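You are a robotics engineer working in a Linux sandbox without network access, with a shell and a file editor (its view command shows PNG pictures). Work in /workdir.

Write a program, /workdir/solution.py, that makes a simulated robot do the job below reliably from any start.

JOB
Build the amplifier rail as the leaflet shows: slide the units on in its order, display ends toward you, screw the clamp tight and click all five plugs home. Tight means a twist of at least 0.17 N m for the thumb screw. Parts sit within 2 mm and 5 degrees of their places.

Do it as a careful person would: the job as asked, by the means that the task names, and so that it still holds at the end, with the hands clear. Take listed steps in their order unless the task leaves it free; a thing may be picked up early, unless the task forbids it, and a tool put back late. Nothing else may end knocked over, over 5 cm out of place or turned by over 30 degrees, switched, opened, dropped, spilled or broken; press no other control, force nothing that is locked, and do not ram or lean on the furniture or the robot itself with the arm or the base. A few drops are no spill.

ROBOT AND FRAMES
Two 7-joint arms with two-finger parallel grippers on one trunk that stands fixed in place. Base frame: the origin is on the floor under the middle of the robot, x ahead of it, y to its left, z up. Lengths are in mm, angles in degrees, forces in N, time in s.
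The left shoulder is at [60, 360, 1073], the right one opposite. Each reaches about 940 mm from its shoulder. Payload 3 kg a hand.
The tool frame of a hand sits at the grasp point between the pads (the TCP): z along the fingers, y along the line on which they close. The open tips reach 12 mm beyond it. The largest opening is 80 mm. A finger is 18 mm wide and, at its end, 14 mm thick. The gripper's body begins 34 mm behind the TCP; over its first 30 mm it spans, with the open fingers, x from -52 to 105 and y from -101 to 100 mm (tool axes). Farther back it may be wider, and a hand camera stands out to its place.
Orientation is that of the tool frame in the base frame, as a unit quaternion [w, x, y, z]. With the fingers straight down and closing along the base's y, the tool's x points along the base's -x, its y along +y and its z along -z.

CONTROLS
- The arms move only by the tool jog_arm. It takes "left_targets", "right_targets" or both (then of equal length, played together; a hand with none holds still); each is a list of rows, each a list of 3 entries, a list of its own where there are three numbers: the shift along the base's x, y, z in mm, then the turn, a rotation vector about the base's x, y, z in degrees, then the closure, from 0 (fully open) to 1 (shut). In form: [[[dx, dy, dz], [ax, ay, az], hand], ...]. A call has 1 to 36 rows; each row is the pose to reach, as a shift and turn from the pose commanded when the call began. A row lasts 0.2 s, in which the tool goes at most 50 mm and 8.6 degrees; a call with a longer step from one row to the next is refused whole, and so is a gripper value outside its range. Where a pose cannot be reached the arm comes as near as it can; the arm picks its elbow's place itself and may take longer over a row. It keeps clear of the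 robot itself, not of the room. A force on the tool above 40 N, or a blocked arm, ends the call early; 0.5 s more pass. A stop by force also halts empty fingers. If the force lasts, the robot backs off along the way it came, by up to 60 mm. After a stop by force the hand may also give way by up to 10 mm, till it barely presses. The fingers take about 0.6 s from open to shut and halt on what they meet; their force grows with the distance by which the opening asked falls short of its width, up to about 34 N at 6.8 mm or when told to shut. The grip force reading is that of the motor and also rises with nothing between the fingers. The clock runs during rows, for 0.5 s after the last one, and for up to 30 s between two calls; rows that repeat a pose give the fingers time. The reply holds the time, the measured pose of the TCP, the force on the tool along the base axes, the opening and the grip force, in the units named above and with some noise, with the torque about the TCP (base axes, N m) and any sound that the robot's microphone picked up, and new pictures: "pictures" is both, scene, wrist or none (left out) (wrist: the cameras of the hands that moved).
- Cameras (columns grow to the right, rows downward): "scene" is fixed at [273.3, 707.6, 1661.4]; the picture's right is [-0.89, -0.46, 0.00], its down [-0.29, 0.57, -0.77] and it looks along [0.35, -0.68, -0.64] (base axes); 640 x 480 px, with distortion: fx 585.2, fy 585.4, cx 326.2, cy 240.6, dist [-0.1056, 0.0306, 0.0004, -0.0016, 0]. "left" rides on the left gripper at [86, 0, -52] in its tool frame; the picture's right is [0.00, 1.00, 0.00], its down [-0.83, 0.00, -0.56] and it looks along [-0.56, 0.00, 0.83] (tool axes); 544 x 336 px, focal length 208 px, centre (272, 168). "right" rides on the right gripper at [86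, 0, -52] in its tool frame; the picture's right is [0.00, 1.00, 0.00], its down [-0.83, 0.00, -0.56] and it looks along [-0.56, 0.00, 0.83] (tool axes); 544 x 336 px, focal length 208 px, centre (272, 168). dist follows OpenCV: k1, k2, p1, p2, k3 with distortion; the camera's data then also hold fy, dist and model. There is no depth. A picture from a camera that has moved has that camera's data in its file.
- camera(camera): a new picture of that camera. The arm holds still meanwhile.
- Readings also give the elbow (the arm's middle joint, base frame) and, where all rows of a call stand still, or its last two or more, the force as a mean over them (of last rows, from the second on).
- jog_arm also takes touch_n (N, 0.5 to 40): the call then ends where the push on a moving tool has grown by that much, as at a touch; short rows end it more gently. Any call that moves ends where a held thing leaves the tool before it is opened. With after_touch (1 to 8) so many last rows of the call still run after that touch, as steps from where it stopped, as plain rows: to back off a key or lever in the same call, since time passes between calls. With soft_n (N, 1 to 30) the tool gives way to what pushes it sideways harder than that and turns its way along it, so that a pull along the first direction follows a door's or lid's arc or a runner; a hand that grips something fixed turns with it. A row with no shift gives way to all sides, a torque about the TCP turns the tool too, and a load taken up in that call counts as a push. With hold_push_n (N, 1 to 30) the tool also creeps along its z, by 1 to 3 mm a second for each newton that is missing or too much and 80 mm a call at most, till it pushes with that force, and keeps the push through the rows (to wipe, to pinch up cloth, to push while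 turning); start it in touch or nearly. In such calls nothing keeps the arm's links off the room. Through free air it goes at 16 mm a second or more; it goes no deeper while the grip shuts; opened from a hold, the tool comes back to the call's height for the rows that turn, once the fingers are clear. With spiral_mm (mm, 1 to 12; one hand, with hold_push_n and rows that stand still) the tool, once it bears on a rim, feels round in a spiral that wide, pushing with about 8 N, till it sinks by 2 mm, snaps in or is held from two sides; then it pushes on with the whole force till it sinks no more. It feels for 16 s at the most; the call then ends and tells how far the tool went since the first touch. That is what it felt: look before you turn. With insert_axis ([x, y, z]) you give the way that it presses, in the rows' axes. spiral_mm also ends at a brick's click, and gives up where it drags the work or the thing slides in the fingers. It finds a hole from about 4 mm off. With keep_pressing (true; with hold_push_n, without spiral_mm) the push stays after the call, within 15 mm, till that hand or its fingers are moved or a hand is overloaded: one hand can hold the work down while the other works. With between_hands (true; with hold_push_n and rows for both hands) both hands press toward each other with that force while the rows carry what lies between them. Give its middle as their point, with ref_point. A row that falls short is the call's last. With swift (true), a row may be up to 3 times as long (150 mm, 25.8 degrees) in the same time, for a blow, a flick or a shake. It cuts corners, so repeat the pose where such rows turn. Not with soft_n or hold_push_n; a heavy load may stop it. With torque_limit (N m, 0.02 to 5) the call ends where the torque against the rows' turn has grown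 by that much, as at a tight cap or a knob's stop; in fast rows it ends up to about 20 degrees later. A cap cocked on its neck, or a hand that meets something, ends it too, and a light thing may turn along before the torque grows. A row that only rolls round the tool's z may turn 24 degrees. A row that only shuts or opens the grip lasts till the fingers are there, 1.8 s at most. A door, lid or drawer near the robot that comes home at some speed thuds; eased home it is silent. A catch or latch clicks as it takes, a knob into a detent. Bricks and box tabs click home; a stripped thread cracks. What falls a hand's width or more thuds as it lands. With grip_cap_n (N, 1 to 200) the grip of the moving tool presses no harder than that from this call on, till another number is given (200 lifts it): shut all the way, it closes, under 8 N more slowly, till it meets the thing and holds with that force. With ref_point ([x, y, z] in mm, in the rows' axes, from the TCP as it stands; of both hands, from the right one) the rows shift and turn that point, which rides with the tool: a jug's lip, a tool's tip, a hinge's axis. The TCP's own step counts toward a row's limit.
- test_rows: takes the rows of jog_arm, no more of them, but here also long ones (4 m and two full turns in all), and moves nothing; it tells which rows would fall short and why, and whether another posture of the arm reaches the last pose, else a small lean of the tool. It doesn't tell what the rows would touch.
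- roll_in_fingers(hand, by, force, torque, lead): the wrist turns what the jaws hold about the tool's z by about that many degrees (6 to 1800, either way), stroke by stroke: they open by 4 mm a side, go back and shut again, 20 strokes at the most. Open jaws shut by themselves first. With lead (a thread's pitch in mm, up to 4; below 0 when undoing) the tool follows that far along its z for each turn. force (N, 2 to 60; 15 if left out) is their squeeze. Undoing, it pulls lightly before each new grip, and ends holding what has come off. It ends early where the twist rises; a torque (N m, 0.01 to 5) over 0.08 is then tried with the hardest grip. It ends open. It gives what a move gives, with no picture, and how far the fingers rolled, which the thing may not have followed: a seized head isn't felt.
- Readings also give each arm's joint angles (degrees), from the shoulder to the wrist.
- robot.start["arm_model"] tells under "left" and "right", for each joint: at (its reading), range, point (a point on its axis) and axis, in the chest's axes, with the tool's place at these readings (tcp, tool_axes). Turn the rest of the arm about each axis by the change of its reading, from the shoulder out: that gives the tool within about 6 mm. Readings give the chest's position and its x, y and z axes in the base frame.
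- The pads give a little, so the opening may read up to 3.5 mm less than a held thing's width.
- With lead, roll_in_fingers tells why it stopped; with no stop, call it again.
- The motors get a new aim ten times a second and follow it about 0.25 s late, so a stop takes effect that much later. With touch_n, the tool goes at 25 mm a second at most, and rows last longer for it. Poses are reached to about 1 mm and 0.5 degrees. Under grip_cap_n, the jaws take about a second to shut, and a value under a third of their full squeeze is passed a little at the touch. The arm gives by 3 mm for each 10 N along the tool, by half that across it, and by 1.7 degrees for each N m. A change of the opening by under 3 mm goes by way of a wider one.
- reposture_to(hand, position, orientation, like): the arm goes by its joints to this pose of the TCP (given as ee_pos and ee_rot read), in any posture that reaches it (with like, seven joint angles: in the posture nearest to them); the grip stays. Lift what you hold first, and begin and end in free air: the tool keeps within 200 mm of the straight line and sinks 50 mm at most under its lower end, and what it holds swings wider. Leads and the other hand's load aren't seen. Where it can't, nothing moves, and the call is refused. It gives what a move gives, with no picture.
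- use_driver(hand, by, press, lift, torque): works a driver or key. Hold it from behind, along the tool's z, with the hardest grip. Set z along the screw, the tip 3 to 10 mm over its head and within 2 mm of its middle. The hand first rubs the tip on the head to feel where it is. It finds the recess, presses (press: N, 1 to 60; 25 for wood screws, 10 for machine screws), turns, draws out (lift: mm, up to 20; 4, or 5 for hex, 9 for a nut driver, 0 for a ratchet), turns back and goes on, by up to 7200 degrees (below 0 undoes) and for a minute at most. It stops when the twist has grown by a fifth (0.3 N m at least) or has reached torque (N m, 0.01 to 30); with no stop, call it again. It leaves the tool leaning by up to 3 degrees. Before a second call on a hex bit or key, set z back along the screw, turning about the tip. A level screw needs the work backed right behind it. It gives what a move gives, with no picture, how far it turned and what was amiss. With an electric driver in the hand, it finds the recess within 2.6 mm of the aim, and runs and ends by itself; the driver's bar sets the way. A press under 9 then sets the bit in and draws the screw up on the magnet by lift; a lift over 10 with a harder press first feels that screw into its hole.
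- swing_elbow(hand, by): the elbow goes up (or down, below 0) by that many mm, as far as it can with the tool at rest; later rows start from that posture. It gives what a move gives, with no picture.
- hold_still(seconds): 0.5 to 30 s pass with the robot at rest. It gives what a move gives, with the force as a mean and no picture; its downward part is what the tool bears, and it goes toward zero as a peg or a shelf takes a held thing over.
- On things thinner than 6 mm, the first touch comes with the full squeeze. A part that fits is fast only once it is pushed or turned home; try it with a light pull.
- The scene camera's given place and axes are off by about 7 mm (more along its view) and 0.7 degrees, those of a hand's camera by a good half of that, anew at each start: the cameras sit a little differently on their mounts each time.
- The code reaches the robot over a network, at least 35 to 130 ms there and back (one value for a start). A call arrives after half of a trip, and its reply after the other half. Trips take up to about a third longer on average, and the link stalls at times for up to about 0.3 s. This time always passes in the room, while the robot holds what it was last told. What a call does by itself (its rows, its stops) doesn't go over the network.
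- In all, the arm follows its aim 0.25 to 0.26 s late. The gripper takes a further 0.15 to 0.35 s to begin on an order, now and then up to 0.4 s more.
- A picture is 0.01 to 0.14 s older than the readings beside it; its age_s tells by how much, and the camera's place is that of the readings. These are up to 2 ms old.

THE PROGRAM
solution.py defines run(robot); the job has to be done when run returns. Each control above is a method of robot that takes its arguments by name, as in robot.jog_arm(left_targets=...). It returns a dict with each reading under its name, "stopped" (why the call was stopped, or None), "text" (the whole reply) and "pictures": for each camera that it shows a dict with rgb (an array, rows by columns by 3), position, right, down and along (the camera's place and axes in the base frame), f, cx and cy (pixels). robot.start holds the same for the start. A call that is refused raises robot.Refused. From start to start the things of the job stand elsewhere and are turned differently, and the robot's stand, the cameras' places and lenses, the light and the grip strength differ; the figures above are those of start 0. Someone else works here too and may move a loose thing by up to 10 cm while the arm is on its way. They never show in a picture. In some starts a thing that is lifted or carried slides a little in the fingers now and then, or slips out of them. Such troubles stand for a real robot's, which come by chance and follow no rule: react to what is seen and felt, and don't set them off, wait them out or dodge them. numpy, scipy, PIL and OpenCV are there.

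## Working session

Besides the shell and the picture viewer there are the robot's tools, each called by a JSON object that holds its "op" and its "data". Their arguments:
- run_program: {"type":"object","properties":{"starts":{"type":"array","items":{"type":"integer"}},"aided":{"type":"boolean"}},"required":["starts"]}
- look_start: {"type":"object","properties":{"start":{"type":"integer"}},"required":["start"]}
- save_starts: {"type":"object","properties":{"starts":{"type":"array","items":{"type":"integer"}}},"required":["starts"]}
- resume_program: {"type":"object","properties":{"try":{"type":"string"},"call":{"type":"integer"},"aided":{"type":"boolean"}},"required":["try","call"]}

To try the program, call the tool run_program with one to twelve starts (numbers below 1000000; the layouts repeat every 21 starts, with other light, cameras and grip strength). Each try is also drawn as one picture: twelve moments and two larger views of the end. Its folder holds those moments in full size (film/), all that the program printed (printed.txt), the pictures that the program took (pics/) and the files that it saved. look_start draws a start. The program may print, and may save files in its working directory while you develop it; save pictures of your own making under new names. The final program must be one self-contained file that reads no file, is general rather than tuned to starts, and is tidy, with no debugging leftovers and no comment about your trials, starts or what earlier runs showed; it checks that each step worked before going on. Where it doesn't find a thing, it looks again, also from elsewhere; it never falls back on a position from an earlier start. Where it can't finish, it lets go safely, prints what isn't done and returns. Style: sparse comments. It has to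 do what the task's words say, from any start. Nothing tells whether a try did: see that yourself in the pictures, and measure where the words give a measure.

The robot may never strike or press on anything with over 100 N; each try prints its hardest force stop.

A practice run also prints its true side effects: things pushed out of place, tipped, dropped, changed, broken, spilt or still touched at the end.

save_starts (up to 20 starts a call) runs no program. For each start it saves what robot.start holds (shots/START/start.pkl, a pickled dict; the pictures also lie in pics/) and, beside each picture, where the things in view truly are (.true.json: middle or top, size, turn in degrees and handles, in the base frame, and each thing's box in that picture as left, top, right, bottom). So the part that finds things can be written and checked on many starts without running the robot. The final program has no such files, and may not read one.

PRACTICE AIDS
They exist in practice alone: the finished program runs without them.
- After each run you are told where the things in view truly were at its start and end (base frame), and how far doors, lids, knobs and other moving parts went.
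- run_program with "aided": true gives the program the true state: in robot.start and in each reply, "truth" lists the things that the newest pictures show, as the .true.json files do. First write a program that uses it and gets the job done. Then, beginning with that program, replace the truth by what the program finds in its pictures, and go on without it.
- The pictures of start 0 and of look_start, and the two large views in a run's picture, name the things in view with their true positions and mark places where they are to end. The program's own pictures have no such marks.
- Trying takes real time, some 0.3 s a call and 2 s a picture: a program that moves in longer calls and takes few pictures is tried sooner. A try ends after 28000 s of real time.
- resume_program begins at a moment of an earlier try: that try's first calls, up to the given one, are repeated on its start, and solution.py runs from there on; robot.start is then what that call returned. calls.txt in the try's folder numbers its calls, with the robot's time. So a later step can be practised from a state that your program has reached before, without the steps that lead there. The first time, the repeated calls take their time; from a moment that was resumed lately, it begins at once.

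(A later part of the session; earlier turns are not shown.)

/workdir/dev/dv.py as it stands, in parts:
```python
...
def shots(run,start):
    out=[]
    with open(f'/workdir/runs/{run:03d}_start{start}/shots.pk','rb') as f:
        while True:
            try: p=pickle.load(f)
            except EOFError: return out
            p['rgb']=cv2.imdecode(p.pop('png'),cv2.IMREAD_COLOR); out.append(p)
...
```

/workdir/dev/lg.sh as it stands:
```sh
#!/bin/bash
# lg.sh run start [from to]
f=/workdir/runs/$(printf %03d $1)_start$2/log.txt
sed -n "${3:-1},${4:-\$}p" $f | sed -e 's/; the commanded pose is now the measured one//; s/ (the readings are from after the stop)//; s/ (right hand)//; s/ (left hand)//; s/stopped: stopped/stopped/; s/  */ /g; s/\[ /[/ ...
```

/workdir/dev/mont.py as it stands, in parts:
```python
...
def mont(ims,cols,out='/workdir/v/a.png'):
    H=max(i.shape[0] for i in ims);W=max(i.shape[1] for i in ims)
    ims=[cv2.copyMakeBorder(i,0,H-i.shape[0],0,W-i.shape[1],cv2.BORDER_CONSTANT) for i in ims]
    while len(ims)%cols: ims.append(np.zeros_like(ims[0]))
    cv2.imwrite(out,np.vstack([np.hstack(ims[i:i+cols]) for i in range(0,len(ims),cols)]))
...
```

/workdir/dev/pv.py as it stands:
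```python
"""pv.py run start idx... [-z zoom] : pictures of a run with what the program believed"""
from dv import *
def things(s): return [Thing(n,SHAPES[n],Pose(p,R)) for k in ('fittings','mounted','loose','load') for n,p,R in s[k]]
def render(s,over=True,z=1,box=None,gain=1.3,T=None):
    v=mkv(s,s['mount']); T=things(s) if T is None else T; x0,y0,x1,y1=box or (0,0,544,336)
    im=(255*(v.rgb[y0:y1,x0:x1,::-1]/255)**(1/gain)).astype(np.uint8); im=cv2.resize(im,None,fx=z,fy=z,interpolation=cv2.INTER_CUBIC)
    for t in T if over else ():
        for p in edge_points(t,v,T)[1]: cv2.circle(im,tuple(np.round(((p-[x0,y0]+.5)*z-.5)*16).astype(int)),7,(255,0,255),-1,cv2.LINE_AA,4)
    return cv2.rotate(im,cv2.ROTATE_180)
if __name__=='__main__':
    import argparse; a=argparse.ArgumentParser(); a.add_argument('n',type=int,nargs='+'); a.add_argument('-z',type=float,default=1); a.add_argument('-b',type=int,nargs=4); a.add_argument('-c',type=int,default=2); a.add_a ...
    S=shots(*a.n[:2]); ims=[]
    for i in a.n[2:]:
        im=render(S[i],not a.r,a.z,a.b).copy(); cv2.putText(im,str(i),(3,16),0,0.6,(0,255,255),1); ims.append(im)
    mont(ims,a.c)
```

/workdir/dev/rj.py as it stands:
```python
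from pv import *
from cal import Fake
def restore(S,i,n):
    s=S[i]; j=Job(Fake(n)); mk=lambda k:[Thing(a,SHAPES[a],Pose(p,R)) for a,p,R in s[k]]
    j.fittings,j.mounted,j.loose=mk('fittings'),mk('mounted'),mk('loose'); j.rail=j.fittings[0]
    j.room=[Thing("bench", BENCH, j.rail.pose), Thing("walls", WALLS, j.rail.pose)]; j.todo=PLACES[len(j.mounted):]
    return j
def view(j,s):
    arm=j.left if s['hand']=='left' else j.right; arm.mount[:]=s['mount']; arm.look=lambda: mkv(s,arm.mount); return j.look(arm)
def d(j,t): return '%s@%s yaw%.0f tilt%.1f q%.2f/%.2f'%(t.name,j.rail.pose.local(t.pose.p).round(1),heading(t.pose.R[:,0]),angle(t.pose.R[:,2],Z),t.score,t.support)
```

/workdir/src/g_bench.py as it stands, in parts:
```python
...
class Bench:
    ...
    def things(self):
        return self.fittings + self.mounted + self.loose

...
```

{"op": "run_program", "data": {"starts": [31,27,29,22]}}

```text
start 31: the program ran to its end; ended at 1168 s after 580 calls; force stops 0; side effects: none; picture: runs/026_start31/film.png
truly, at the start (base frame, mm): gateway unit middle [641.0, -171.0, 758.0], turned 26.0 degrees; rail amplifier middle [665.0, -344.0, 759.0], turned 46.0 degrees; rail amplifier middle [765.0, -302.0, 759.0], turned -113.0 degrees; rail amplifier middle [788.0, -185.0, 759.0], turned 13.0 degrees; rail amplifier middle [569.0, -420.0, 759.0], turned 169.0 degrees; end unit middle [675.0, -497.0, 758.0], turned 46.0 degrees; end clamp middle [622.0, -417.0, 750.0], turned 33.0 degrees; terminal plug middle [591.0, -75.0, 752.0], turned 77.0 degrees; amplifier plug middle [725.0, -131.0, 762.0], turned -69.0 degrees; amplifier plug middle [646.0, 1.0, 752.0], turned 101.0 degrees; amplifier plug middle [605.0, -22.0, 752.0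], turned -167.0 degrees; amplifier plug middle [802.0, -103.0, 752.0], turned 155.0 degrees; thumb screw middle [565.0, 18.0, 748.0], turned 56.0 degrees; plug board middle [715.0, 52.0, 753.0], turned -90.0 degrees
truly, at the end (base frame, mm): gateway unit middle [725.0, -100.0, 773.0], turned -90.0 degrees; rail amplifier middle [725.0, -118.0, 774.0], turned -90.0 degrees; rail amplifier middle [725.0, -130.0, 774.0], turned -90.0 degrees; rail amplifier middle [725.0, -142.0, 774.0], turned -90.0 degrees; rail amplifier middle [725.0, -154.0, 774.0], turned -90.0 degrees; end unit middle [725.0, -166.0, 773.0], turned -90.0 degrees; end clamp middle [725.0, -181.0, 765.0], turned 90.0 degrees; terminal plug middle [748.0, -101.0, 795.0], turned 90.0 degrees; amplifier plug middle [748.0, -143.0, 795.0], turned 91.0 degrees; amplifier plug middle [748.0, -130.0, 795.0], turned 90.0 degrees; amplifier plug middle [748.0, -154.0, 795.0], turned -90.0 degrees; amplifier plug middle [748.0, -118.0, 795.0], turned 89.0 degrees; thumb screw middle [725.0, -181.0, 782.0], turned -74.0 degrees; blue work shorts middle [673.0, 615.0, 743.0]
Trying again: stopped in row 22 (right hand): the held thing left the tool; the commanded pose is now the measured one
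Trying again: the white plug in the blue amplifier does not click home
Trying again: stopped in row 11 (right hand): the held thing left the tool; the commanded pose is now the measured one
The rail is built.
sim 1168 s, real 1629 s, cpu 128 s, 86 pics

start 27: the program ran to its end; ended at 899 s after 505 calls; force stops 0; side effects: none; picture: runs/026_start27/film.png
truly, at the start (base frame, mm): gateway unit middle [629.0, -264.0, 758.0], turned 18.0 degrees; rail amplifier middle [745.0, -258.0, 759.0], turned -11.0 degrees; rail amplifier middle [611.0, -52.0, 759.0], turned 165.0 degrees; rail amplifier middle [771.0, -423.0, 759.0], turned -62.0 degrees; rail amplifier middle [581.0, -468.0, 759.0], turned 100.0 degrees; end unit middle [758.0, -333.0, 758.0], turned 110.0 degrees; end clamp middle [562.0, -391.0, 750.0], turned 96.0 degrees; terminal plug middle [606.0, 117.0, 752.0], turned 178.0 degrees; amplifier plug middle [643.0, -169.0, 745.0], turned 3.0 degrees; amplifier plug middle [624.0, 180.0, 752.0], turned 160.0 degrees; amplifier plug middle [816.0, 44.0, 752.0], turned -47.0 degrees; amplifier plug middle [743.0, 188.0, 752.0], turned 66.0 degrees; thumb screw middle [760.0, -162.0, 755.0], turned 147.0 degrees; plug board middle [715.0, 102.0, 753.0], turned -90.0 degrees
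truly, at the end (base frame, mm): gateway unit middle [725.0, -50.0, 773.0], turned -90.0 degrees; rail amplifier middle [725.0, -68.0, 774.0], turned -90.0 degrees; rail amplifier middle [725.0, -80.0, 774.0], turned -90.0 degrees; rail amplifier middle [725.0, -92.0, 774.0], turned -90.0 degrees; rail amplifier middle [725.0, -104.0, 774.0], turned -90.0 degrees; end unit middle [725.0, -124.0, 779.0], turned 90.0 degrees; end clamp middle [562.0, -391.0, 750.0], turned 96.0 degrees; terminal plug middle [606.0, 117.0, 752.0], turned 178.0 degrees; amplifier plug middle [577.0, -157.0, 745.0], turned -20.0 degrees; amplifier plug middle [624.0, 180.0, 752.0], turned 160.0 degrees; amplifier plug middle [816.0, 44.0, 752.0], turned -47.0 degrees; amplifier plug middle [743.0, 188.0, 752.0], turned 66.0 degrees; thumb screw middle [579.0, 38.0, 748.0], turned -127.0 degrees; blue work shorts middle [673.0, 665.0, 743.0]
Trying again: stopped in row 7 (right hand): the arm was blocked (forearm on something outside); the commanded pose is now the measured one
Trying again: the end unit on the rail is not in its place
Trying again: the end unit lies the other way round
Trying again: stopped in row 3 (right hand): the force on the tool changed by as much as was asked; the commanded pose now lies on the row's line, as far along as the tool got
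Trying again: stopped in row 3 (right hand): the force on the tool changed by as much as was asked; the commanded pose now lies on the row's line, as far along as the tool got
Trying again: stopped in row 3 (right hand): the force on the tool changed by as much as was asked; the commanded pose now lies on the row's line, as far along as the tool got
Trying again: stopped in row 3 (right hand): the force on the tool changed by as much as was asked; the commanded pose now lies on the row's line, as far along as the tool got
Trying again: the end unit lies the other way round
Trying again: the end unit lies the other way round
Trying again: the end unit lies the other way round
Trying again: the end unit lies the other way round
Trying again: the end unit lies the other way round
Trying again: the end unit lies the other way round
Gave up: the end unit lies the other way round
Not done: end unit on the rail, clamp on the rail, screw in the clamp, white plug in the teal amplifier, white plug in the yellow amplifier, white plug in the red amplifier, white plug in the blue amplifier, green plug in the gateway
sim 899 s, real 1147 s, cpu 162 s, 102 pics

start 29: the program ran to its end; ended at 2777 s after 1442 calls; force stops 0; side effects: none; picture: runs/026_start29/film.png
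truly, at the start (base frame, mm): gateway unit middle [836.0, -158.0, 758.0], turned 2.0 degrees; rail amplifier middle [622.0, -324.0, 759.0], turned 136.0 degrees; rail amplifier middle [776.0, -438.0, 759.0], turned 91.0 degrees; rail amplifier middle [642.0, -404.0, 759.0], turned 82.0 degrees; rail amplifier middle [635.0, -504.0, 759.0], turned -175.0 degrees; end unit middle [941.0, -393.0, 758.0], turned -17.0 degrees; end clamp middle [810.0, -301.0, 750.0], turned 66.0 degrees; terminal plug middle [666.0, -92.0, 752.0], turned 144.0 degrees; amplifier plug middle [678.0, 79.0, 752.0], turned 152.0 degrees; amplifier plug middle [667.0, -160.0, 752.0], turned 2.0 degrees; amplifier plug middle [688.0, 122.0, 745.0], turned -15.0 degrees; amplifier plug middle [664.0, -268.0, 752.0], turned 15.0 degrees; thumb screw middle [661.0, -51.0, 749.0], turned -146.0 degrees; plug board middle [794.0, 91.0, 753.0], turned -82.0 degrees
truly, at the end (base frame, mm): gateway unit middle [775.0, -50.0, 773.0], turned -90.0 degrees; rail amplifier middle [775.0, -68.0, 774.0], turned -90.0 degrees; rail amplifier middle [775.0, -80.0, 774.0], turned -90.0 degrees; rail amplifier middle [775.0, -92.0, 774.0], turned -90.0 degrees; rail amplifier middle [775.0, -105.0, 774.0], turned -90.0 degrees; end unit middle [941.0, -393.0, 758.0], turned -17.0 degrees; end clamp middle [810.0, -301.0, 750.0], turned 66.0 degrees; terminal plug middle [666.0, -92.0, 752.0], turned 144.0 degrees; amplifier plug middle [678.0, 79.0, 752.0], turned 152.0 degrees; amplifier plug middle [667.0, -160.0, 752.0], turned 2.0 degrees; amplifier plug middle [688.0, 122.0, 745.0], turned -15.0 degrees; amplifier plug middle [664.0, -268.0, 752.0], turned 15.0 degrees; thumb screw middle [626.0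, -24.0, 748.0], turned -126.0 degrees
Trying again: no end unit was found
Trying again: the end unit is not where it was
Trying again: the end unit is not where it was
Trying again: no end unit was found
Trying again: no end unit was found
Trying again: no end unit was found
Trying again: no end unit was found
Trying again: the end unit is not between the fingers
Trying again: no end unit was found
Trying again: the end unit is not between the fingers
Trying again: no end unit was found
Trying again: no end unit was found
Gave up: no end unit was found
Not done: end unit on the rail, clamp on the rail, screw in the clamp, white plug in the teal amplifier, white plug in the yellow amplifier, white plug in the red amplifier, white plug in the blue amplifier, green plug in the gateway
sim 2777 s, real 3231 s, cpu 680 s, 402 pics

start 22: the program ran to its end; ended at 1014 s after 506 calls; force stops 0; side effects: none; picture: runs/026_start22/film.png
truly, at the start (base frame, mm): gateway unit middle [569.0, -199.0, 758.0], turned 172.0 degrees; rail amplifier middle [687.0, -368.0, 759.0], turned 121.0 degrees; rail amplifier middle [705.0, -299.0, 759.0], turned 66.0 degrees; rail amplifier middle [657.0, -219.0, 759.0], turned 46.0 degrees; rail amplifier middle [636.0, -125.0, 759.0], turned -149.0 degrees; end unit middle [696.0, -449.0, 758.0], turned 166.0 degrees; end clamp middle [821.0, -500.0, 750.0], turned -17.0 degrees; terminal plug middle [818.0, 31.0, 752.0], turned -88.0 degrees; amplifier plug middle [582.0, -95.0, 752.0], turned -150.0 degrees; amplifier plug middle [762.0, -127.0, 758.0], turned -150.0 degrees; amplifier plug middle [806.0, -114.0, 752.0], turned 81.0 degrees; amplifier plug middle [674.0, 200.0, 752.0], turned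 8.0 degrees; thumb screw middle [587.0, 162.0, 748.0], turned -74.0 degrees; plug board middle [715.0, 102.0, 753.0], turned -90.0 degrees
truly, at the end (base frame, mm): gateway unit middle [725.0, -50.0, 773.0], turned -91.0 degrees; rail amplifier middle [725.0, -68.0, 774.0], turned -91.0 degrees; rail amplifier middle [725.0, -80.0, 774.0], turned -91.0 degrees; rail amplifier middle [725.0, -92.0, 774.0], turned -91.0 degrees; rail amplifier middle [725.0, -104.0, 774.0], turned -91.0 degrees; end unit middle [725.0, -116.0, 773.0], turned -91.0 degrees; end clamp middle [725.0, -131.0, 765.0], turned -91.0 degrees; terminal plug middle [748.0, -51.0, 796.0], turned -90.0 degrees; amplifier plug middle [749.0, -105.0, 795.0], turned -91.0 degrees; amplifier plug middle [748.0, -92.0, 795.0], turned -89.0 degrees; amplifier plug middle [749.0, -81.0, 795.0], turned 90.0 degrees; amplifier plug middle [749.0, -69.0, 795.0], turned 90.0 degrees; thumb screw middle [725.0, -131.0, 782.0], turned -44.0 degrees; blue work shorts middle [673.0, 665.0, 743.0]
Trying again: the white plug lies the other way round
Trying again: stopped in row 8 (right hand): the held thing left the tool; the commanded pose is now the measured one
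The rail is built.
sim 1014 s, real 1373 s, cpu 101 s, 76 pics
```

```bash
cd /workdir; n=$(grep -n screw_tight runs/026_start31/log.txt | head -1 | cut -d: -f1); W=230 dev/lg.sh 26 31 $n | grep -v ' pic ' | cut -c1-260 | head -190
```

```text
 510 screw_tight screw in the clamp
 510 stand_screw screw in the clamp
 510 plan_shift screw@[-106.1 -159.3 8.8] yaw-30 tilt79 q0.63/0.57 3
 510 = [right, grip[-5.9 0. 52.2] z[0.98 0. -0.2] w24, pose[65.3 -123.3 3.1]] 0s
 510 hover right screw@[-106.1 -159.3 8.8] yaw-30 tilt79 q0.63/0.57 grip[-5.9 0. 52.2] z[0.98 0. -0.2] w24 3
 518 seen screw@[-105.7 -159. 8.8] yaw-30 tilt79 q0.52/0.58
 518 = [screw@[-105.7 -159. 8.8] yaw-30 tilt79 q0.52/0.58, view] 0s
 518 grasp right screw@[-105.7 -159. 8.8] yaw-30 tilt79 q0.63/0.57 grip[-5.9 0. 52.2] z[0.98 0. -0.2] w24
 526 = None w 22.4 F [-0.8 0.6 -0.4] 0s
 527 put_down right pose[65.3 -123.3 3.1]
 533 > r [82.7 -172.3 82.6] load [65.2 -124.6 67.3] F [-0.3 -0.4 0.2] w 0.0 elbow 155.8 | stopped in row 22: the held thing left the tool
 533 !! stopped in row 22: the held thing left the tool
 533 !! stopped in row 22: the held thing left the tool
 533 !! stopped in row 22: the held thing left the tool
 533 recover stopped in row 22: the held thing left the tool
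 536 views_of [573.67 -163.07 812.9]
 549 = [view, view, view] 1s
 549 take_stock [view, view, view] [[514.49 723.67]
 [-313.07 -13.07]]
 549 = None 
 rail@[76.4 -0. 23.2] yaw-90 tilt0 q0.66/0.80
 leaflet@[102.8 235.6 123.7] yaw-91 tilt30 q0.00/0.46
 board@[-139.7 -9.3 13.] yaw90 tilt0 q0.72/0.72
 green plug@[-13. -133.8 12.] yaw-103 tilt0 q0.78/0.53
 white plug@[-88.7 -78.6 12.] yaw-79 tilt0 q0.64/0.69
 white plug@[-66.2 -119.8 12.] yaw-167 tilt0 q0.61/0.60
 white plug@[166. -150. 12.] yaw140 tilt0 q0.00/0.00
 white plug@[-209.8 -150.2 12.] yaw80 tilt0 q0.00/0.00
 screw@[43.8 -138.8 8.8] yaw-145 tilt79 q0.58/0.64 missing [] mounts [1.48 -1.17 2.8 0.3 0.03 0.05] [4.46 1.9 -1.44 -0.26 0.37 -0.01] 2s
 549 screw_tight screw in the clamp
 549 stand_screw screw in the clamp
 549 plan_shift screw@[43.8 -138.8 8.8] yaw-145 tilt79 q0.58/0.64 3
 549 = [right, grip[-5.9 0. 52.2] z[0.98 0. -0.2] w24, pose[93.3 -128.2 3.1]] 0s
 549 hover right screw@[43.8 -138.8 8.8] yaw-145 tilt79 q0.58/0.64 grip[-5.9 0. 52.2] z[0.98 0. -0.2] w24 3
 557 seen screw@[43.5 -138.8 8.8] yaw-145 tilt79 q0.44/0.73
 557 = [screw@[43.5 -138.8 8.8] yaw-145 tilt79 q0.44/0.73, view] 0s
 557 grasp right screw@[43.5 -138.8 8.8] yaw-145 tilt79 q0.58/0.64 grip[-5.9 0. 52.2] z[0.98 0. -0.2] w24
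 566 = None w 22.3 F [0.1 0.3 0.6] 0s
 567 put_down right pose[93.3 -128.2 3.1]
 574 = view screw@[74.7 -149.8 20.9] yaw139 tilt78 q0.58/0.59 grip[-5.6 0.3 51.] z[0.98 0.01 -0.21] w24 w 22.3 0s
 577 > r [61.3 -167.2 17.9] load [92.4 -129.5 2.3] F [-0.3 0.2 -0.6] w 22.3 elbow 149.8 | stopped in row 9: the force on the tool changed by as much as was asked; the commanded pose now lies on the row's line, as far along as the 
 581 hover right screw@[74.1 -151.3 8.8] yaw140 tilt79 q0.00/0.00 grip[-3.4 0. 51.7] z[0.56 0. -0.83] w23 3
 591 seen screw@[72.8 -149.3 8.8] yaw145 tilt79 q0.57/0.41
 591 = [screw@[72.8 -149.3 8.8] yaw145 tilt79 q0.57/0.41, view] 1s
 591 grasp right screw@[72.8 -149.3 8.8] yaw145 tilt79 q0.00/0.00 grip[-3.4 0. 51.7] z[0.56 0. -0.83] w23
 600 = None w 22.7 F [1. -0.4 0.5] 0s
 607 = view screw@[93.3 -0.3 77.2] yaw-120 tilt0 q0.00/0.36 grip[-3.4 -0.1 52.8] z[0.56 -0. -0.83] w23 w 22.7 0s
 607 = None [724.62 -87.96 740.] -89.93 0s
 607 over_hole screw in the clamp 330
 611 = view screw@[93. -0.1 67.6] yaw-120 tilt1 q0.00/0.31 grip[-3.4 -0.1 52.9] z[0.57 0. -0.82] w23 w 22.7 0s
 611 = None [724.99 -88.13 740.] -89.91 0s
 614 = None load [93.3 -0.9 36.9] 0s
 616 > r [90.5 1.3 84.9] load [93.1 -0.4 32.] F [0.3 0.2 -0.4] w 22.7 elbow 109.6 | stopped in row 8: the force on the tool changed by as much as was asked; the commanded pose now lies on the row's line, as far along as the tool g
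 617 over_hole screw in the clamp 330
 620 = view screw@[93.7 -0.4 69.] yaw-120 tilt1 q0.00/0.31 grip[-3.4 -0.1 52.9] z[0.57 0.01 -0.82] w23 w 22.7 0s
 620 = None [724.87 -88.05 740.] -89.92 0s
 623 = None load [93.6 -0.7 36.6] 0s
 623 feel_in 6
 628 > r [90. 1.8 71.5] load [93.2 0.1 18.6] F [-1.7 -1. 1.9] w 22.5 elbow 111.3 | the right tool went since the first touch: [0.1, 0.0, 0.0] stopped in row 3: it sank and bears again, or is held from two sides
 629 > r [90. 1.8 71.5] load [93.1 0.2 18.6] F [-0.4 -0.8 1.3] w 22.5 elbow 108.6 | stopped in row 3: the force on the tool changed by as much as was asked; the commanded pose now lies on the row's line, as far along as the tool g
 637 = None [724.84 -88.15 740.] -89.91 0s
 637 seen_in screw in the clamp [view]
 637 = screw@[93.2 0. 47.2] yaw-90 tilt1 q0.64/0.75 0s
 711 > r [93.7 -0.2 72.2] load F [0.8 0.2 -0.4] w 37.1 elbow 133.0 | fingers rolled: 1120.0 strokes: 7
 718 = None [724.94 -87.82 740.] -89.93 0s
 718 seen_in screw in the clamp [view]
 718 = screw@[93.2 0.1 44.1] yaw-90 tilt1 q0.63/0.74 0s
 800 > r [93.5 0.4 68.6] load F [-0.5 -0.1 -1.] w 35.4 elbow 196.8 | fingers rolled: 1061.0 strokes: 8 stopped: the twist at the wrist rose to the torque asked for
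 804 = None [724.94 -88.04 740.] -89.94 0s
 804 seen_in screw in the clamp [view]
 804 = screw@[93.2 0. 41.1] yaw-90 tilt1 q0.62/0.74 0s
 804 plug_in white plug in the teal amplifier
 804 hover right white plug@[-66.3 -119.8 12.] yaw-167 tilt0 q0.61/0.60 grip[-5. 0. 23.3] z[0. 0. -1.] w18 3
 811 seen white plug@[-65.9 -120.2 12.] yaw-166 tilt0 q0.60/0.61
 811 = [white plug@[-65.9 -120.2 12.] yaw-166 tilt0 q0.60/0.61, view] 0s
 811 grasp right white plug@[-65.9 -120.2 12.] yaw-166 tilt0 q0.61/0.60 grip[-5. 0. 23.3] z[0. 0. -1.] w18
 820 = None w 17.1 F [0.8 0.1 0.1] 0s
 826 = view white plug@[65.9 22. 77.1] yaw-90 tilt1 q0.61/0.53 grip[-3.2 -0. 24.1] z[-0. 0. -1.] w18 w 17.1 0s
 826 = None [724.87 -87.95 740.] -89.91 0s
 826 over_hole white plug in the teal amplifier 0
 830 = view white plug@[67.1 22.7 67.4] yaw-90 tilt0 q0.61/0.53 grip[-3.2 -0. 24.1] z[-0.01 0. -1.] w18 w 17.1 0s
 830 = None [724.86 -88.11 740.] -89.85 0s
 833 = None load [66.5 23. 54.1] 0s
 836 > r [62.6 23.6 72.3] load [65.9 23.7 48.2] F [0.6 0.9 0.5] w 17.1 elbow 227.1 | stopped in row 12: the force on the tool changed by as much as was asked; the commanded pose now lies on the row's line, as far along as the tool
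 840 > r [62.4 24.2 66.2] load [65.6 24.4 42.1] F [-3.7 0. 10.6] w 17.1 elbow 225.5 | heard: snap
 844 = None [724.63 -87.95 740.] -89.86 0s
 844 seen_in white plug in the teal amplifier [view]
 844 = white plug@[66.5 23.5 55.2] yaw-89 tilt0 q0.58/0.73 0s
 844 plug_in white plug in the yellow amplifier
 844 plan_shift white plug@[-88.9 -78.2 12.] yaw-79 tilt0 q0.64/0.69 3
 844 = [right, grip[-0. -4. 19.] z[0. 0. -1.] w10, pose[-105. -150. -0.]] 0s
 844 hover right white plug@[-88.9 -78.2 12.] yaw-79 tilt0 q0.64/0.69 grip[-0. -4. 19.] z[0. 0. -1.] w10 3
 852 seen white plug@[-88.5 -78.5 12.] yaw-80 tilt0 q0.57/0.70
 852 = [white plug@[-88.5 -78.5 12.] yaw-80 tilt0 q0.57/0.70, view] 0s
 852 grasp right white plug@[-88.5 -78.5 12.] yaw-80 tilt0 q0.64/0.69 grip[-0. -4. 19.] z[0. 0. -1.] w10
 861 = None w 9.7 F [0.4 0.1 -0.5] 0s
 862 put_down right pose[-105. -150. -0.]
 869 = view white plug@[-104.6 -150.5 26.] yaw-0 tilt0 q0.64/0.33 grip[-0. -4.6 18.6] z[-0. -0. -1.] w10 w 9.6 0s
 874 > r [-99.7 -150. 18.8] load [-104.4 -149.9 0.2] F [-0.3 0.3 -0.6] w 9.6 elbow 158.1 | stopped in row 8: the force on the tool changed by as much as was asked; the commanded pose now lies on the row's line, as far along as the
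 877 hover right white plug@[165.8 -149.9 12.] yaw140 tilt0 q0.00/0.00 grip[-5. 0. 23.3] z[0. 0. -1.] w18 3
 885 seen white plug@[166.5 -150.3 12.] yaw139 tilt0 q0.68/0.61
 885 = [white plug@[166.5 -150.3 12.] yaw139 tilt0 q0.68/0.61, view] 0s
 885 grasp right white plug@[166.5 -150.3 12.] yaw139 tilt0 q0.00/0.00 grip[-5. 0. 23.3] z[0. 0. -1.] w18
 894 = None w 17.2 F [0.8 0.6 0.2] 0s
 902 = view white plug@[54.1 22.4 76.2] yaw-90 tilt0 q0.00/0.49 grip[-4.3 -0. 22.6] z[0. -0. -1.] w18 w 17.2 0s
 902 = None [724.87 -88.05 740.] -89.81 0s
 902 over_hole white plug in the yellow amplifier 0
 906 = view white plug@[54.1 22.8 66.7] yaw-90 tilt0 q0.00/0.51 grip[-3.8 -0. 23.] z[-0.01 -0. -1.] w18 w 17.2 0s
 906 = None [724.89 -87.89 739.99] -89.75 0s
 909 = None load [54.2 23.8 53.6] 0s
 916 > r [49.6 23.9 65.1] load [53.5 23.9 42.1] F [-4.9 -1.5 15.8] w 17.2 elbow 222.1 | heard: snap
 920 = None [724.75 -88.02 739.99] -89.77 0s
 920 seen_in white plug in the yellow amplifier [view]
 920 = white plug@[54.5 23.6 55.] yaw-90 tilt1 q0.31/0.69 0s
 920 plug_in white plug in the red amplifier
 920 hover right white plug@[-104.7 -149.8 12.] yaw0 tilt0 q0.00/0.00 grip[-5. 0. 23.3] z[0. 0. -1.] w18 3
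 928 seen white plug@[-105.8 -150.2 12.] yaw-1 tilt0 q0.81/0.72
 928 = [white plug@[-105.8 -150.2 12.] yaw-1 tilt0 q0.81/0.72, view] 0s
 928 grasp right white plug@[-105.8 -150.2 12.] yaw-1 tilt0 q0.00/0.00 grip[-5. 0. 23.3] z[0. 0. -1.] w18
 936 = None w 17.3 F [-0.2 -0.3 0.4] 0s
 943 = view white plug@[41.9 21.5 76.1] yaw-90 tilt1 q0.00/0.43 grip[-4.7 -0.1 24.6] z[-0.01 -0. -1.] w18 w 17.3 0s
 943 = None [724.68 -87.92 739.99] -89.75 0s
 943 over_hole white plug in the red amplifier 0
 946 = view white plug@[42.6 22.7 68.] yaw-90 tilt1 q0.00/0.46 grip[-4.7 -0.1 24.6] z[-0.02 -0. -1.] w18 w 17.3 0s
 946 = None [724.71 -87.8 739.99] -89.72 0s
 947 = None load [42.4 23.2 53.3] 0s
 950 > r [37.8 23.4 73.1] load [42.6 23.4 48.5] F [-0.6 -0.7 1.3] w 17.3 elbow 218.5 | stopped in row 11: the force on the tool changed by as much as was asked; the commanded pose now lies on the row's line, as far along as the to
 954 > r [37.9 24.3 67.3] load [42.7 24.4 42.7] F [-2.6 -0.1 11.4] w 17.3 elbow 217.8 | heard: snap
 958 = None [724.62 -87.89 739.99] -89.77 0s
 958 seen_in white plug in the red amplifier [view]
 958 = white plug@[42.4 23.5 54.4] yaw-89 tilt1 q0.37/0.65 0s
 958 plug_in white plug in the blue amplifier
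 958 hover right white plug@[-210.2 -149.4 12.] yaw80 tilt0 q0.00/0.00 grip[-5. 0. 23.3] z[0. 0. -1.] w18 3
 965 seen white plug@[-208.8 -149.3 12.] yaw80 tilt0 q0.53/0.61
 965 = [white plug@[-208.8 -149.3 12.] yaw80 tilt0 q0.53/0.61, view] 0s
 965 grasp right white plug@[-208.8 -149.3 12.] yaw80 tilt0 q0.00/0.00 grip[-5. 0. 23.3] z[0. 0. -1.] w18
 974 = None w 17.1 F [-0.5 0.6 -0.2] 0s
 980 = view white plug@[27.3 22.8 75.4] yaw90 tilt1 q0.00/0.61 grip[-7.7 0. 24.7] z[-0.01 0. -1.] w18 w 17.1 0s
 980 = None [724.77 -87.74 739.99] -89.74 0s
 980 over_hole white plug in the blue amplifier 180
 984 = view white plug@[29.7 22.2 68.8] yaw90 tilt0 q0.00/0.55 grip[-7.7 0. 24.7] z[-0.01 0. -1.] w18 w 17.1 0s
 984 = None [724.8 -87.78 739.99] -89.73 0s
 987 = None load [29.9 23.9 54.1] 0s
 989 > r [37.9 23.5 79.1] load [30.3 23.4 54.4] F [0. 0.7 2.2] w 17.1 elbow 211.5 | stopped in row 6: the force on the tool changed by as much as was asked; the commanded pose now lies on the row's line, as far along as the tool g
 989 feel_in 18
 1006 > r [37. 24.6 78.6] load [29.7 24.1 53.8] F [-2.2 -0.8 9.2] w 17.1 elbow 212.2 | the right tool went since the first touch: [1.6, 0.7, -0.4]
 1007 over_hole white plug in the blue amplifier 180
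 1010 = view white plug@[30.7 22.7 67.5] yaw90 tilt0 q0.00/0.60 grip[-7.7 0. 24.7] z[-0.01 0. -1.] w18 w 17.1 0s
 1010 = None [724.88 -87.82 739.99] -89.70 0s
 1013 = None load [30.1 23.4 54.3] 0s
 1015 > r [37.4 23.7 79.3] load [29.8 23.9 54.6] F [0.5 0.2 0.9] w 17.1 elbow 209.3 | stopped in row 5: the force on the tool changed by as much as was asked; the commanded pose now lies on the row's line, as far along as the tool
 1015 feel_in 18
 1032 > r [37.5 23.2 78.8] load [29.8 23.1 54.1] F [0.2 0.5 9.] w 17.1 elbow 213.8 | the right tool went since the first touch: [0.1, -0.1, -0.3]
 1033 over_hole white plug in the blue amplifier 180
 1037 = view white plug@[30.3 22.4 67.3] yaw90 tilt0 q0.00/0.60 grip[-7.7 -0. 24.7] z[-0.01 0. -1.] w18 w 17.1 0s
 1037 = None [724.64 -87.88 739.99] -89.65 0s
 1040 = None load [29.9 23.3 54.2] 0s
 1042 > r [38.1 23.1 79.4] load [30.4 23.2 54.7] F [0.4 1.5 1.6] w 17.1 elbow 212.3 | stopped in row 6: the force on the tool changed by as much as was asked; the commanded pose now lies on the row's line, as far along as the tool
 1042 feel_in 18
 1054 > r [30.7 24.5 78.7] load [23.2 24.4 53.9] F [-4. -0.7 8.1] w 17.2 elbow 209.4 | the right tool went since the first touch: [1.3, 8.0, -0.1]
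 1057 !! the white plug in the blue amplifier does not click home
 1057 recover the white plug in the blue amplifier does not click home
 1060 put_away right
 1066 > r [83.1 -153.1 40.] load [76.4 -149.4 15.3] F [-0.8 0.7 -0.7] w 0.1 elbow 222.5 | stopped in row 11: the held thing left the tool
 1066 !! stopped in row 11: the held thing left the tool
 1066 !! stopped in row 11: the held thing left the tool
 1066 recover stopped in row 11: the held thing left the tool
 1069 views_of [575.73 -165.19 767.29]
 1085 = [view, view, view] 1s
 1085 take_stock [view, view, view] [[512.68 725.73]
 [-315.19 -15.19]]
 1085 = None 
 rail@[76.4 0. 23.2] yaw-90 tilt0 q0.66/0.80
 leaflet@[103.9 235.3 123.7] yaw-91 tilt30 q0.00/0.46
 board@[-139.7 -8.3 13.] yaw90 tilt0 q0.72/0.72
 green plug@[-13.6 -133.4 12.] yaw-103 tilt0 q0.78/0.53
 white plug@[78.3 -150.8 12.] yaw-120 tilt0 q0.67/0.71 missing [] mounts [1.48 -1.17 2.8 0.3 0.03 0.05] [4.46 1.9 -1.44 -0.26 0.37 -0.01] 1s
 1085 plug_in white plug in the blue amplifier
 1085 hover right white plug@[78.3 -150.8 12.] yaw-120 tilt0 q0.67/0.71 grip[-5. 0. 23.3] z[0. 0. -1.] w18 3
 1093 seen white plug@[78.3 -150.9 12.] yaw-120 tilt0 q0.56/0.69
 1093 = [white plug@[78.3 -150.9 12.] yaw-120 tilt0 q0.56/0.69, view] 0s
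 1093 grasp right white plug@[78.3 -150.9 12.] yaw-120 tilt0 q0.67/0.71 grip[-5. 0. 23.3] z[0. 0. -1.] w18
 1102 = None w 17.4 F [-0.3 0.3 0.4] 0s
 1108 = view white plug@[30. 21.7 77.4] yaw-90 tilt2 q0.67/0.47 grip[-5.7 -0. 22.7] z[0.04 0. -1.] w18 w 17.4 0s
 1108 = None [724.43 -87.93 739.99] -89.69 0s
 1108 over_hole white plug in the blue amplifier 0
 1111 = view white plug@[32.9 22.6 68.6] yaw-90 tilt2 q0.67/0.54 grip[-7.4 -0.1 21.9] z[-0.01 0. -1.] w18 w 17.4 0s
 1111 = None [724.74 -87.75 739.99] -89.69 0s
 1114 = None load [30.7 23. 52.8] 0s
 1116 > r [23. 24.2 73.8] load [30.4 24.4 51.9] F [-0.5 -0.3 1.6] w 17.4 elbow 201.5 | stopped in row 7: the force on the tool changed by as much as was asked; the commanded pose now lies on the row's line, as far along as the too
```

View /workdir/runs/026_start31/film.png

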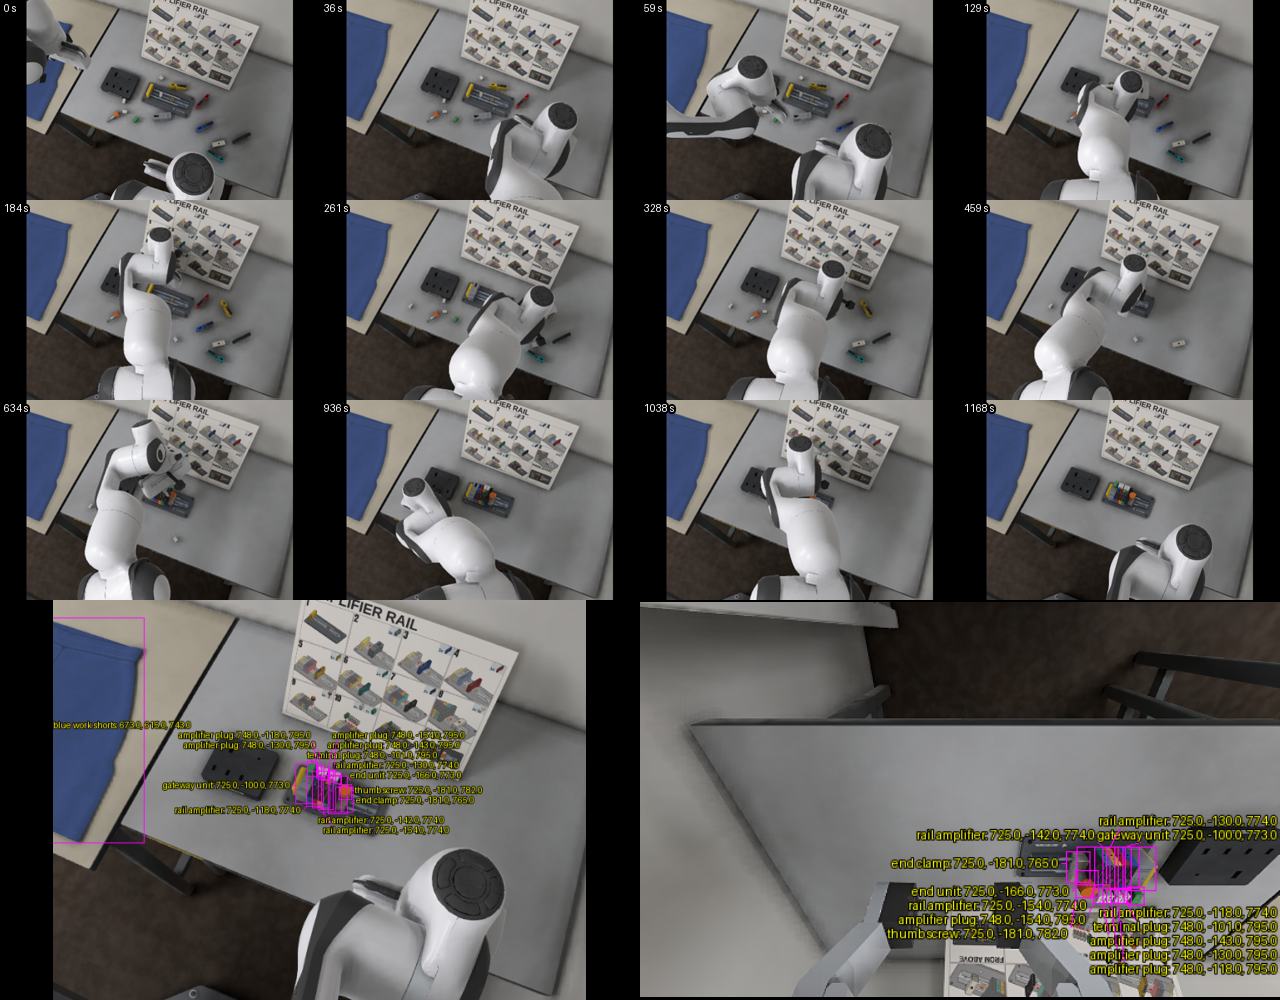

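```bash
cd /workdir; n=$(grep -n screw_tight runs/026_start31/log.txt | head -1 | cut -d: -f1); W=130 dev/lg.sh 26 31 $n | tail -36; cat > dev/t8.py <<'E'
from rj import *
S=shots(int(sys.argv[1]),int(sys.argv[2])); ims=[]
for i,s in enumerate(S):
    if s['name']=='check_hold' and s['load'] and s['load'][0][0]==sys.argv[3]:
        im=render(s,True,4,(232,205,312,285),1.0,[t for t in things(s)][-1:]).copy(); cv2.putText(im,'%d'%(i),(3,16),0,0.5,(0,255,255),1); ims.append(im)
print(len(ims)); mont(ims[-12:],4)
E
cd dev; python t8.py 26 31 "white plug"
```

```text
 1102 = None w 17.4 F [-0.3 0.3 0.4] 0s
 1108 pic 79
 1108 = view white plug@[30. 21.7 77.4] yaw-90 tilt2 q0.67/0.47 grip[-5.7 -0. 22.7] z[0.04 0. -1.] w18 w 17.4 0s
 1108 = None [724.43 -87.93 739.99] -89.69 0s
 1108 over_hole white plug in the blue amplifier 0
 1111 pic 80
 1111 = view white plug@[32.9 22.6 68.6] yaw-90 tilt2 q0.67/0.54 grip[-7.4 -0.1 21.9] z[-0.01 0. -1.] w18 w 17.4 0s
 1111 = None [724.74 -87.75 739.99] -89.69 0s
 1114 = None load [30.7 23. 52.8] 0s
 1116 > r [23. 24.2 73.8] load [30.4 24.4 51.9] F [-0.5 -0.3 1.6] w 17.4 elbow 201.5 | stopped in row 7: the force on the tool cha
 1116 feel_in 18
 1120 > r [25.2 23.9 65.9] load [32.7 24. 44.] F [0.3 1.1 0.1] w 17.4 elbow 203.3 | the right tool went since the first touch: [-0
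 1125 pic 81
 1125 = None [724.9 -88.07 739.99] -89.70 0s
 1125 seen_in white plug in the blue amplifier [view]
 1125 = white plug@[30.2 23.6 54.7] yaw-89 tilt1 q0.46/0.70 0s
 1125 plug_in green plug in the gateway
 1125 hover right green plug@[-13.7 -133.7 12.] yaw-103 tilt0 q0.78/0.53 grip[-5. 0. 23.3] z[0. 0. -1.] w24 3
 1130 pic 82
 1130 seen green plug@[-13.4 -133.5 12.] yaw-104 tilt0 q0.85/0.65
 1130 = [green plug@[-13.4 -133.5 12.] yaw-104 tilt0 q0.85/0.65, view] 0s
 1130 grasp right green plug@[-13.4 -133.5 12.] yaw-104 tilt0 q0.78/0.53 grip[-5. 0. 23.3] z[0. 0. -1.] w24
 1139 = None w 23.2 F [0.2 -0.5 0.1] 0s
 1145 pic 83
 1145 = view green plug@[11.6 22.6 77.5] yaw-90 tilt1 q0.78/0.56 grip[-6. -0.2 22.2] z[0.02 -0. -1.] w24 w 23.2 0s
 1145 = None [724.84 -88.32 739.99] -89.73 0s
 1145 over_hole green plug in the gateway 0
 1148 pic 84
 1148 = view green plug@[11.1 22.3 66.2] yaw-89 tilt2 q0.78/0.64 grip[-4.2 -0.4 23.7] z[-0.01 -0. -1.] w24 w 23.2 0s
 1148 = None [724.69 -88.25 739.99] -89.74 0s
 1152 = None load [12.6 23.1 52.2] 0s
 1158 > r [6.9 23.9 65.7] load [11.1 24.5 42.] F [-0.8 2.3 12.8] w 23.2 elbow 196.5 | heard: snap
 1162 pic 85
 1162 = None [724.71 -88.28 739.99] -89.73 0s
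 1162 seen_in green plug in the gateway [view]
 1162 = green plug@[12. 23.4 54.2] yaw-89 tilt1 q0.52/0.76 0s
15
```

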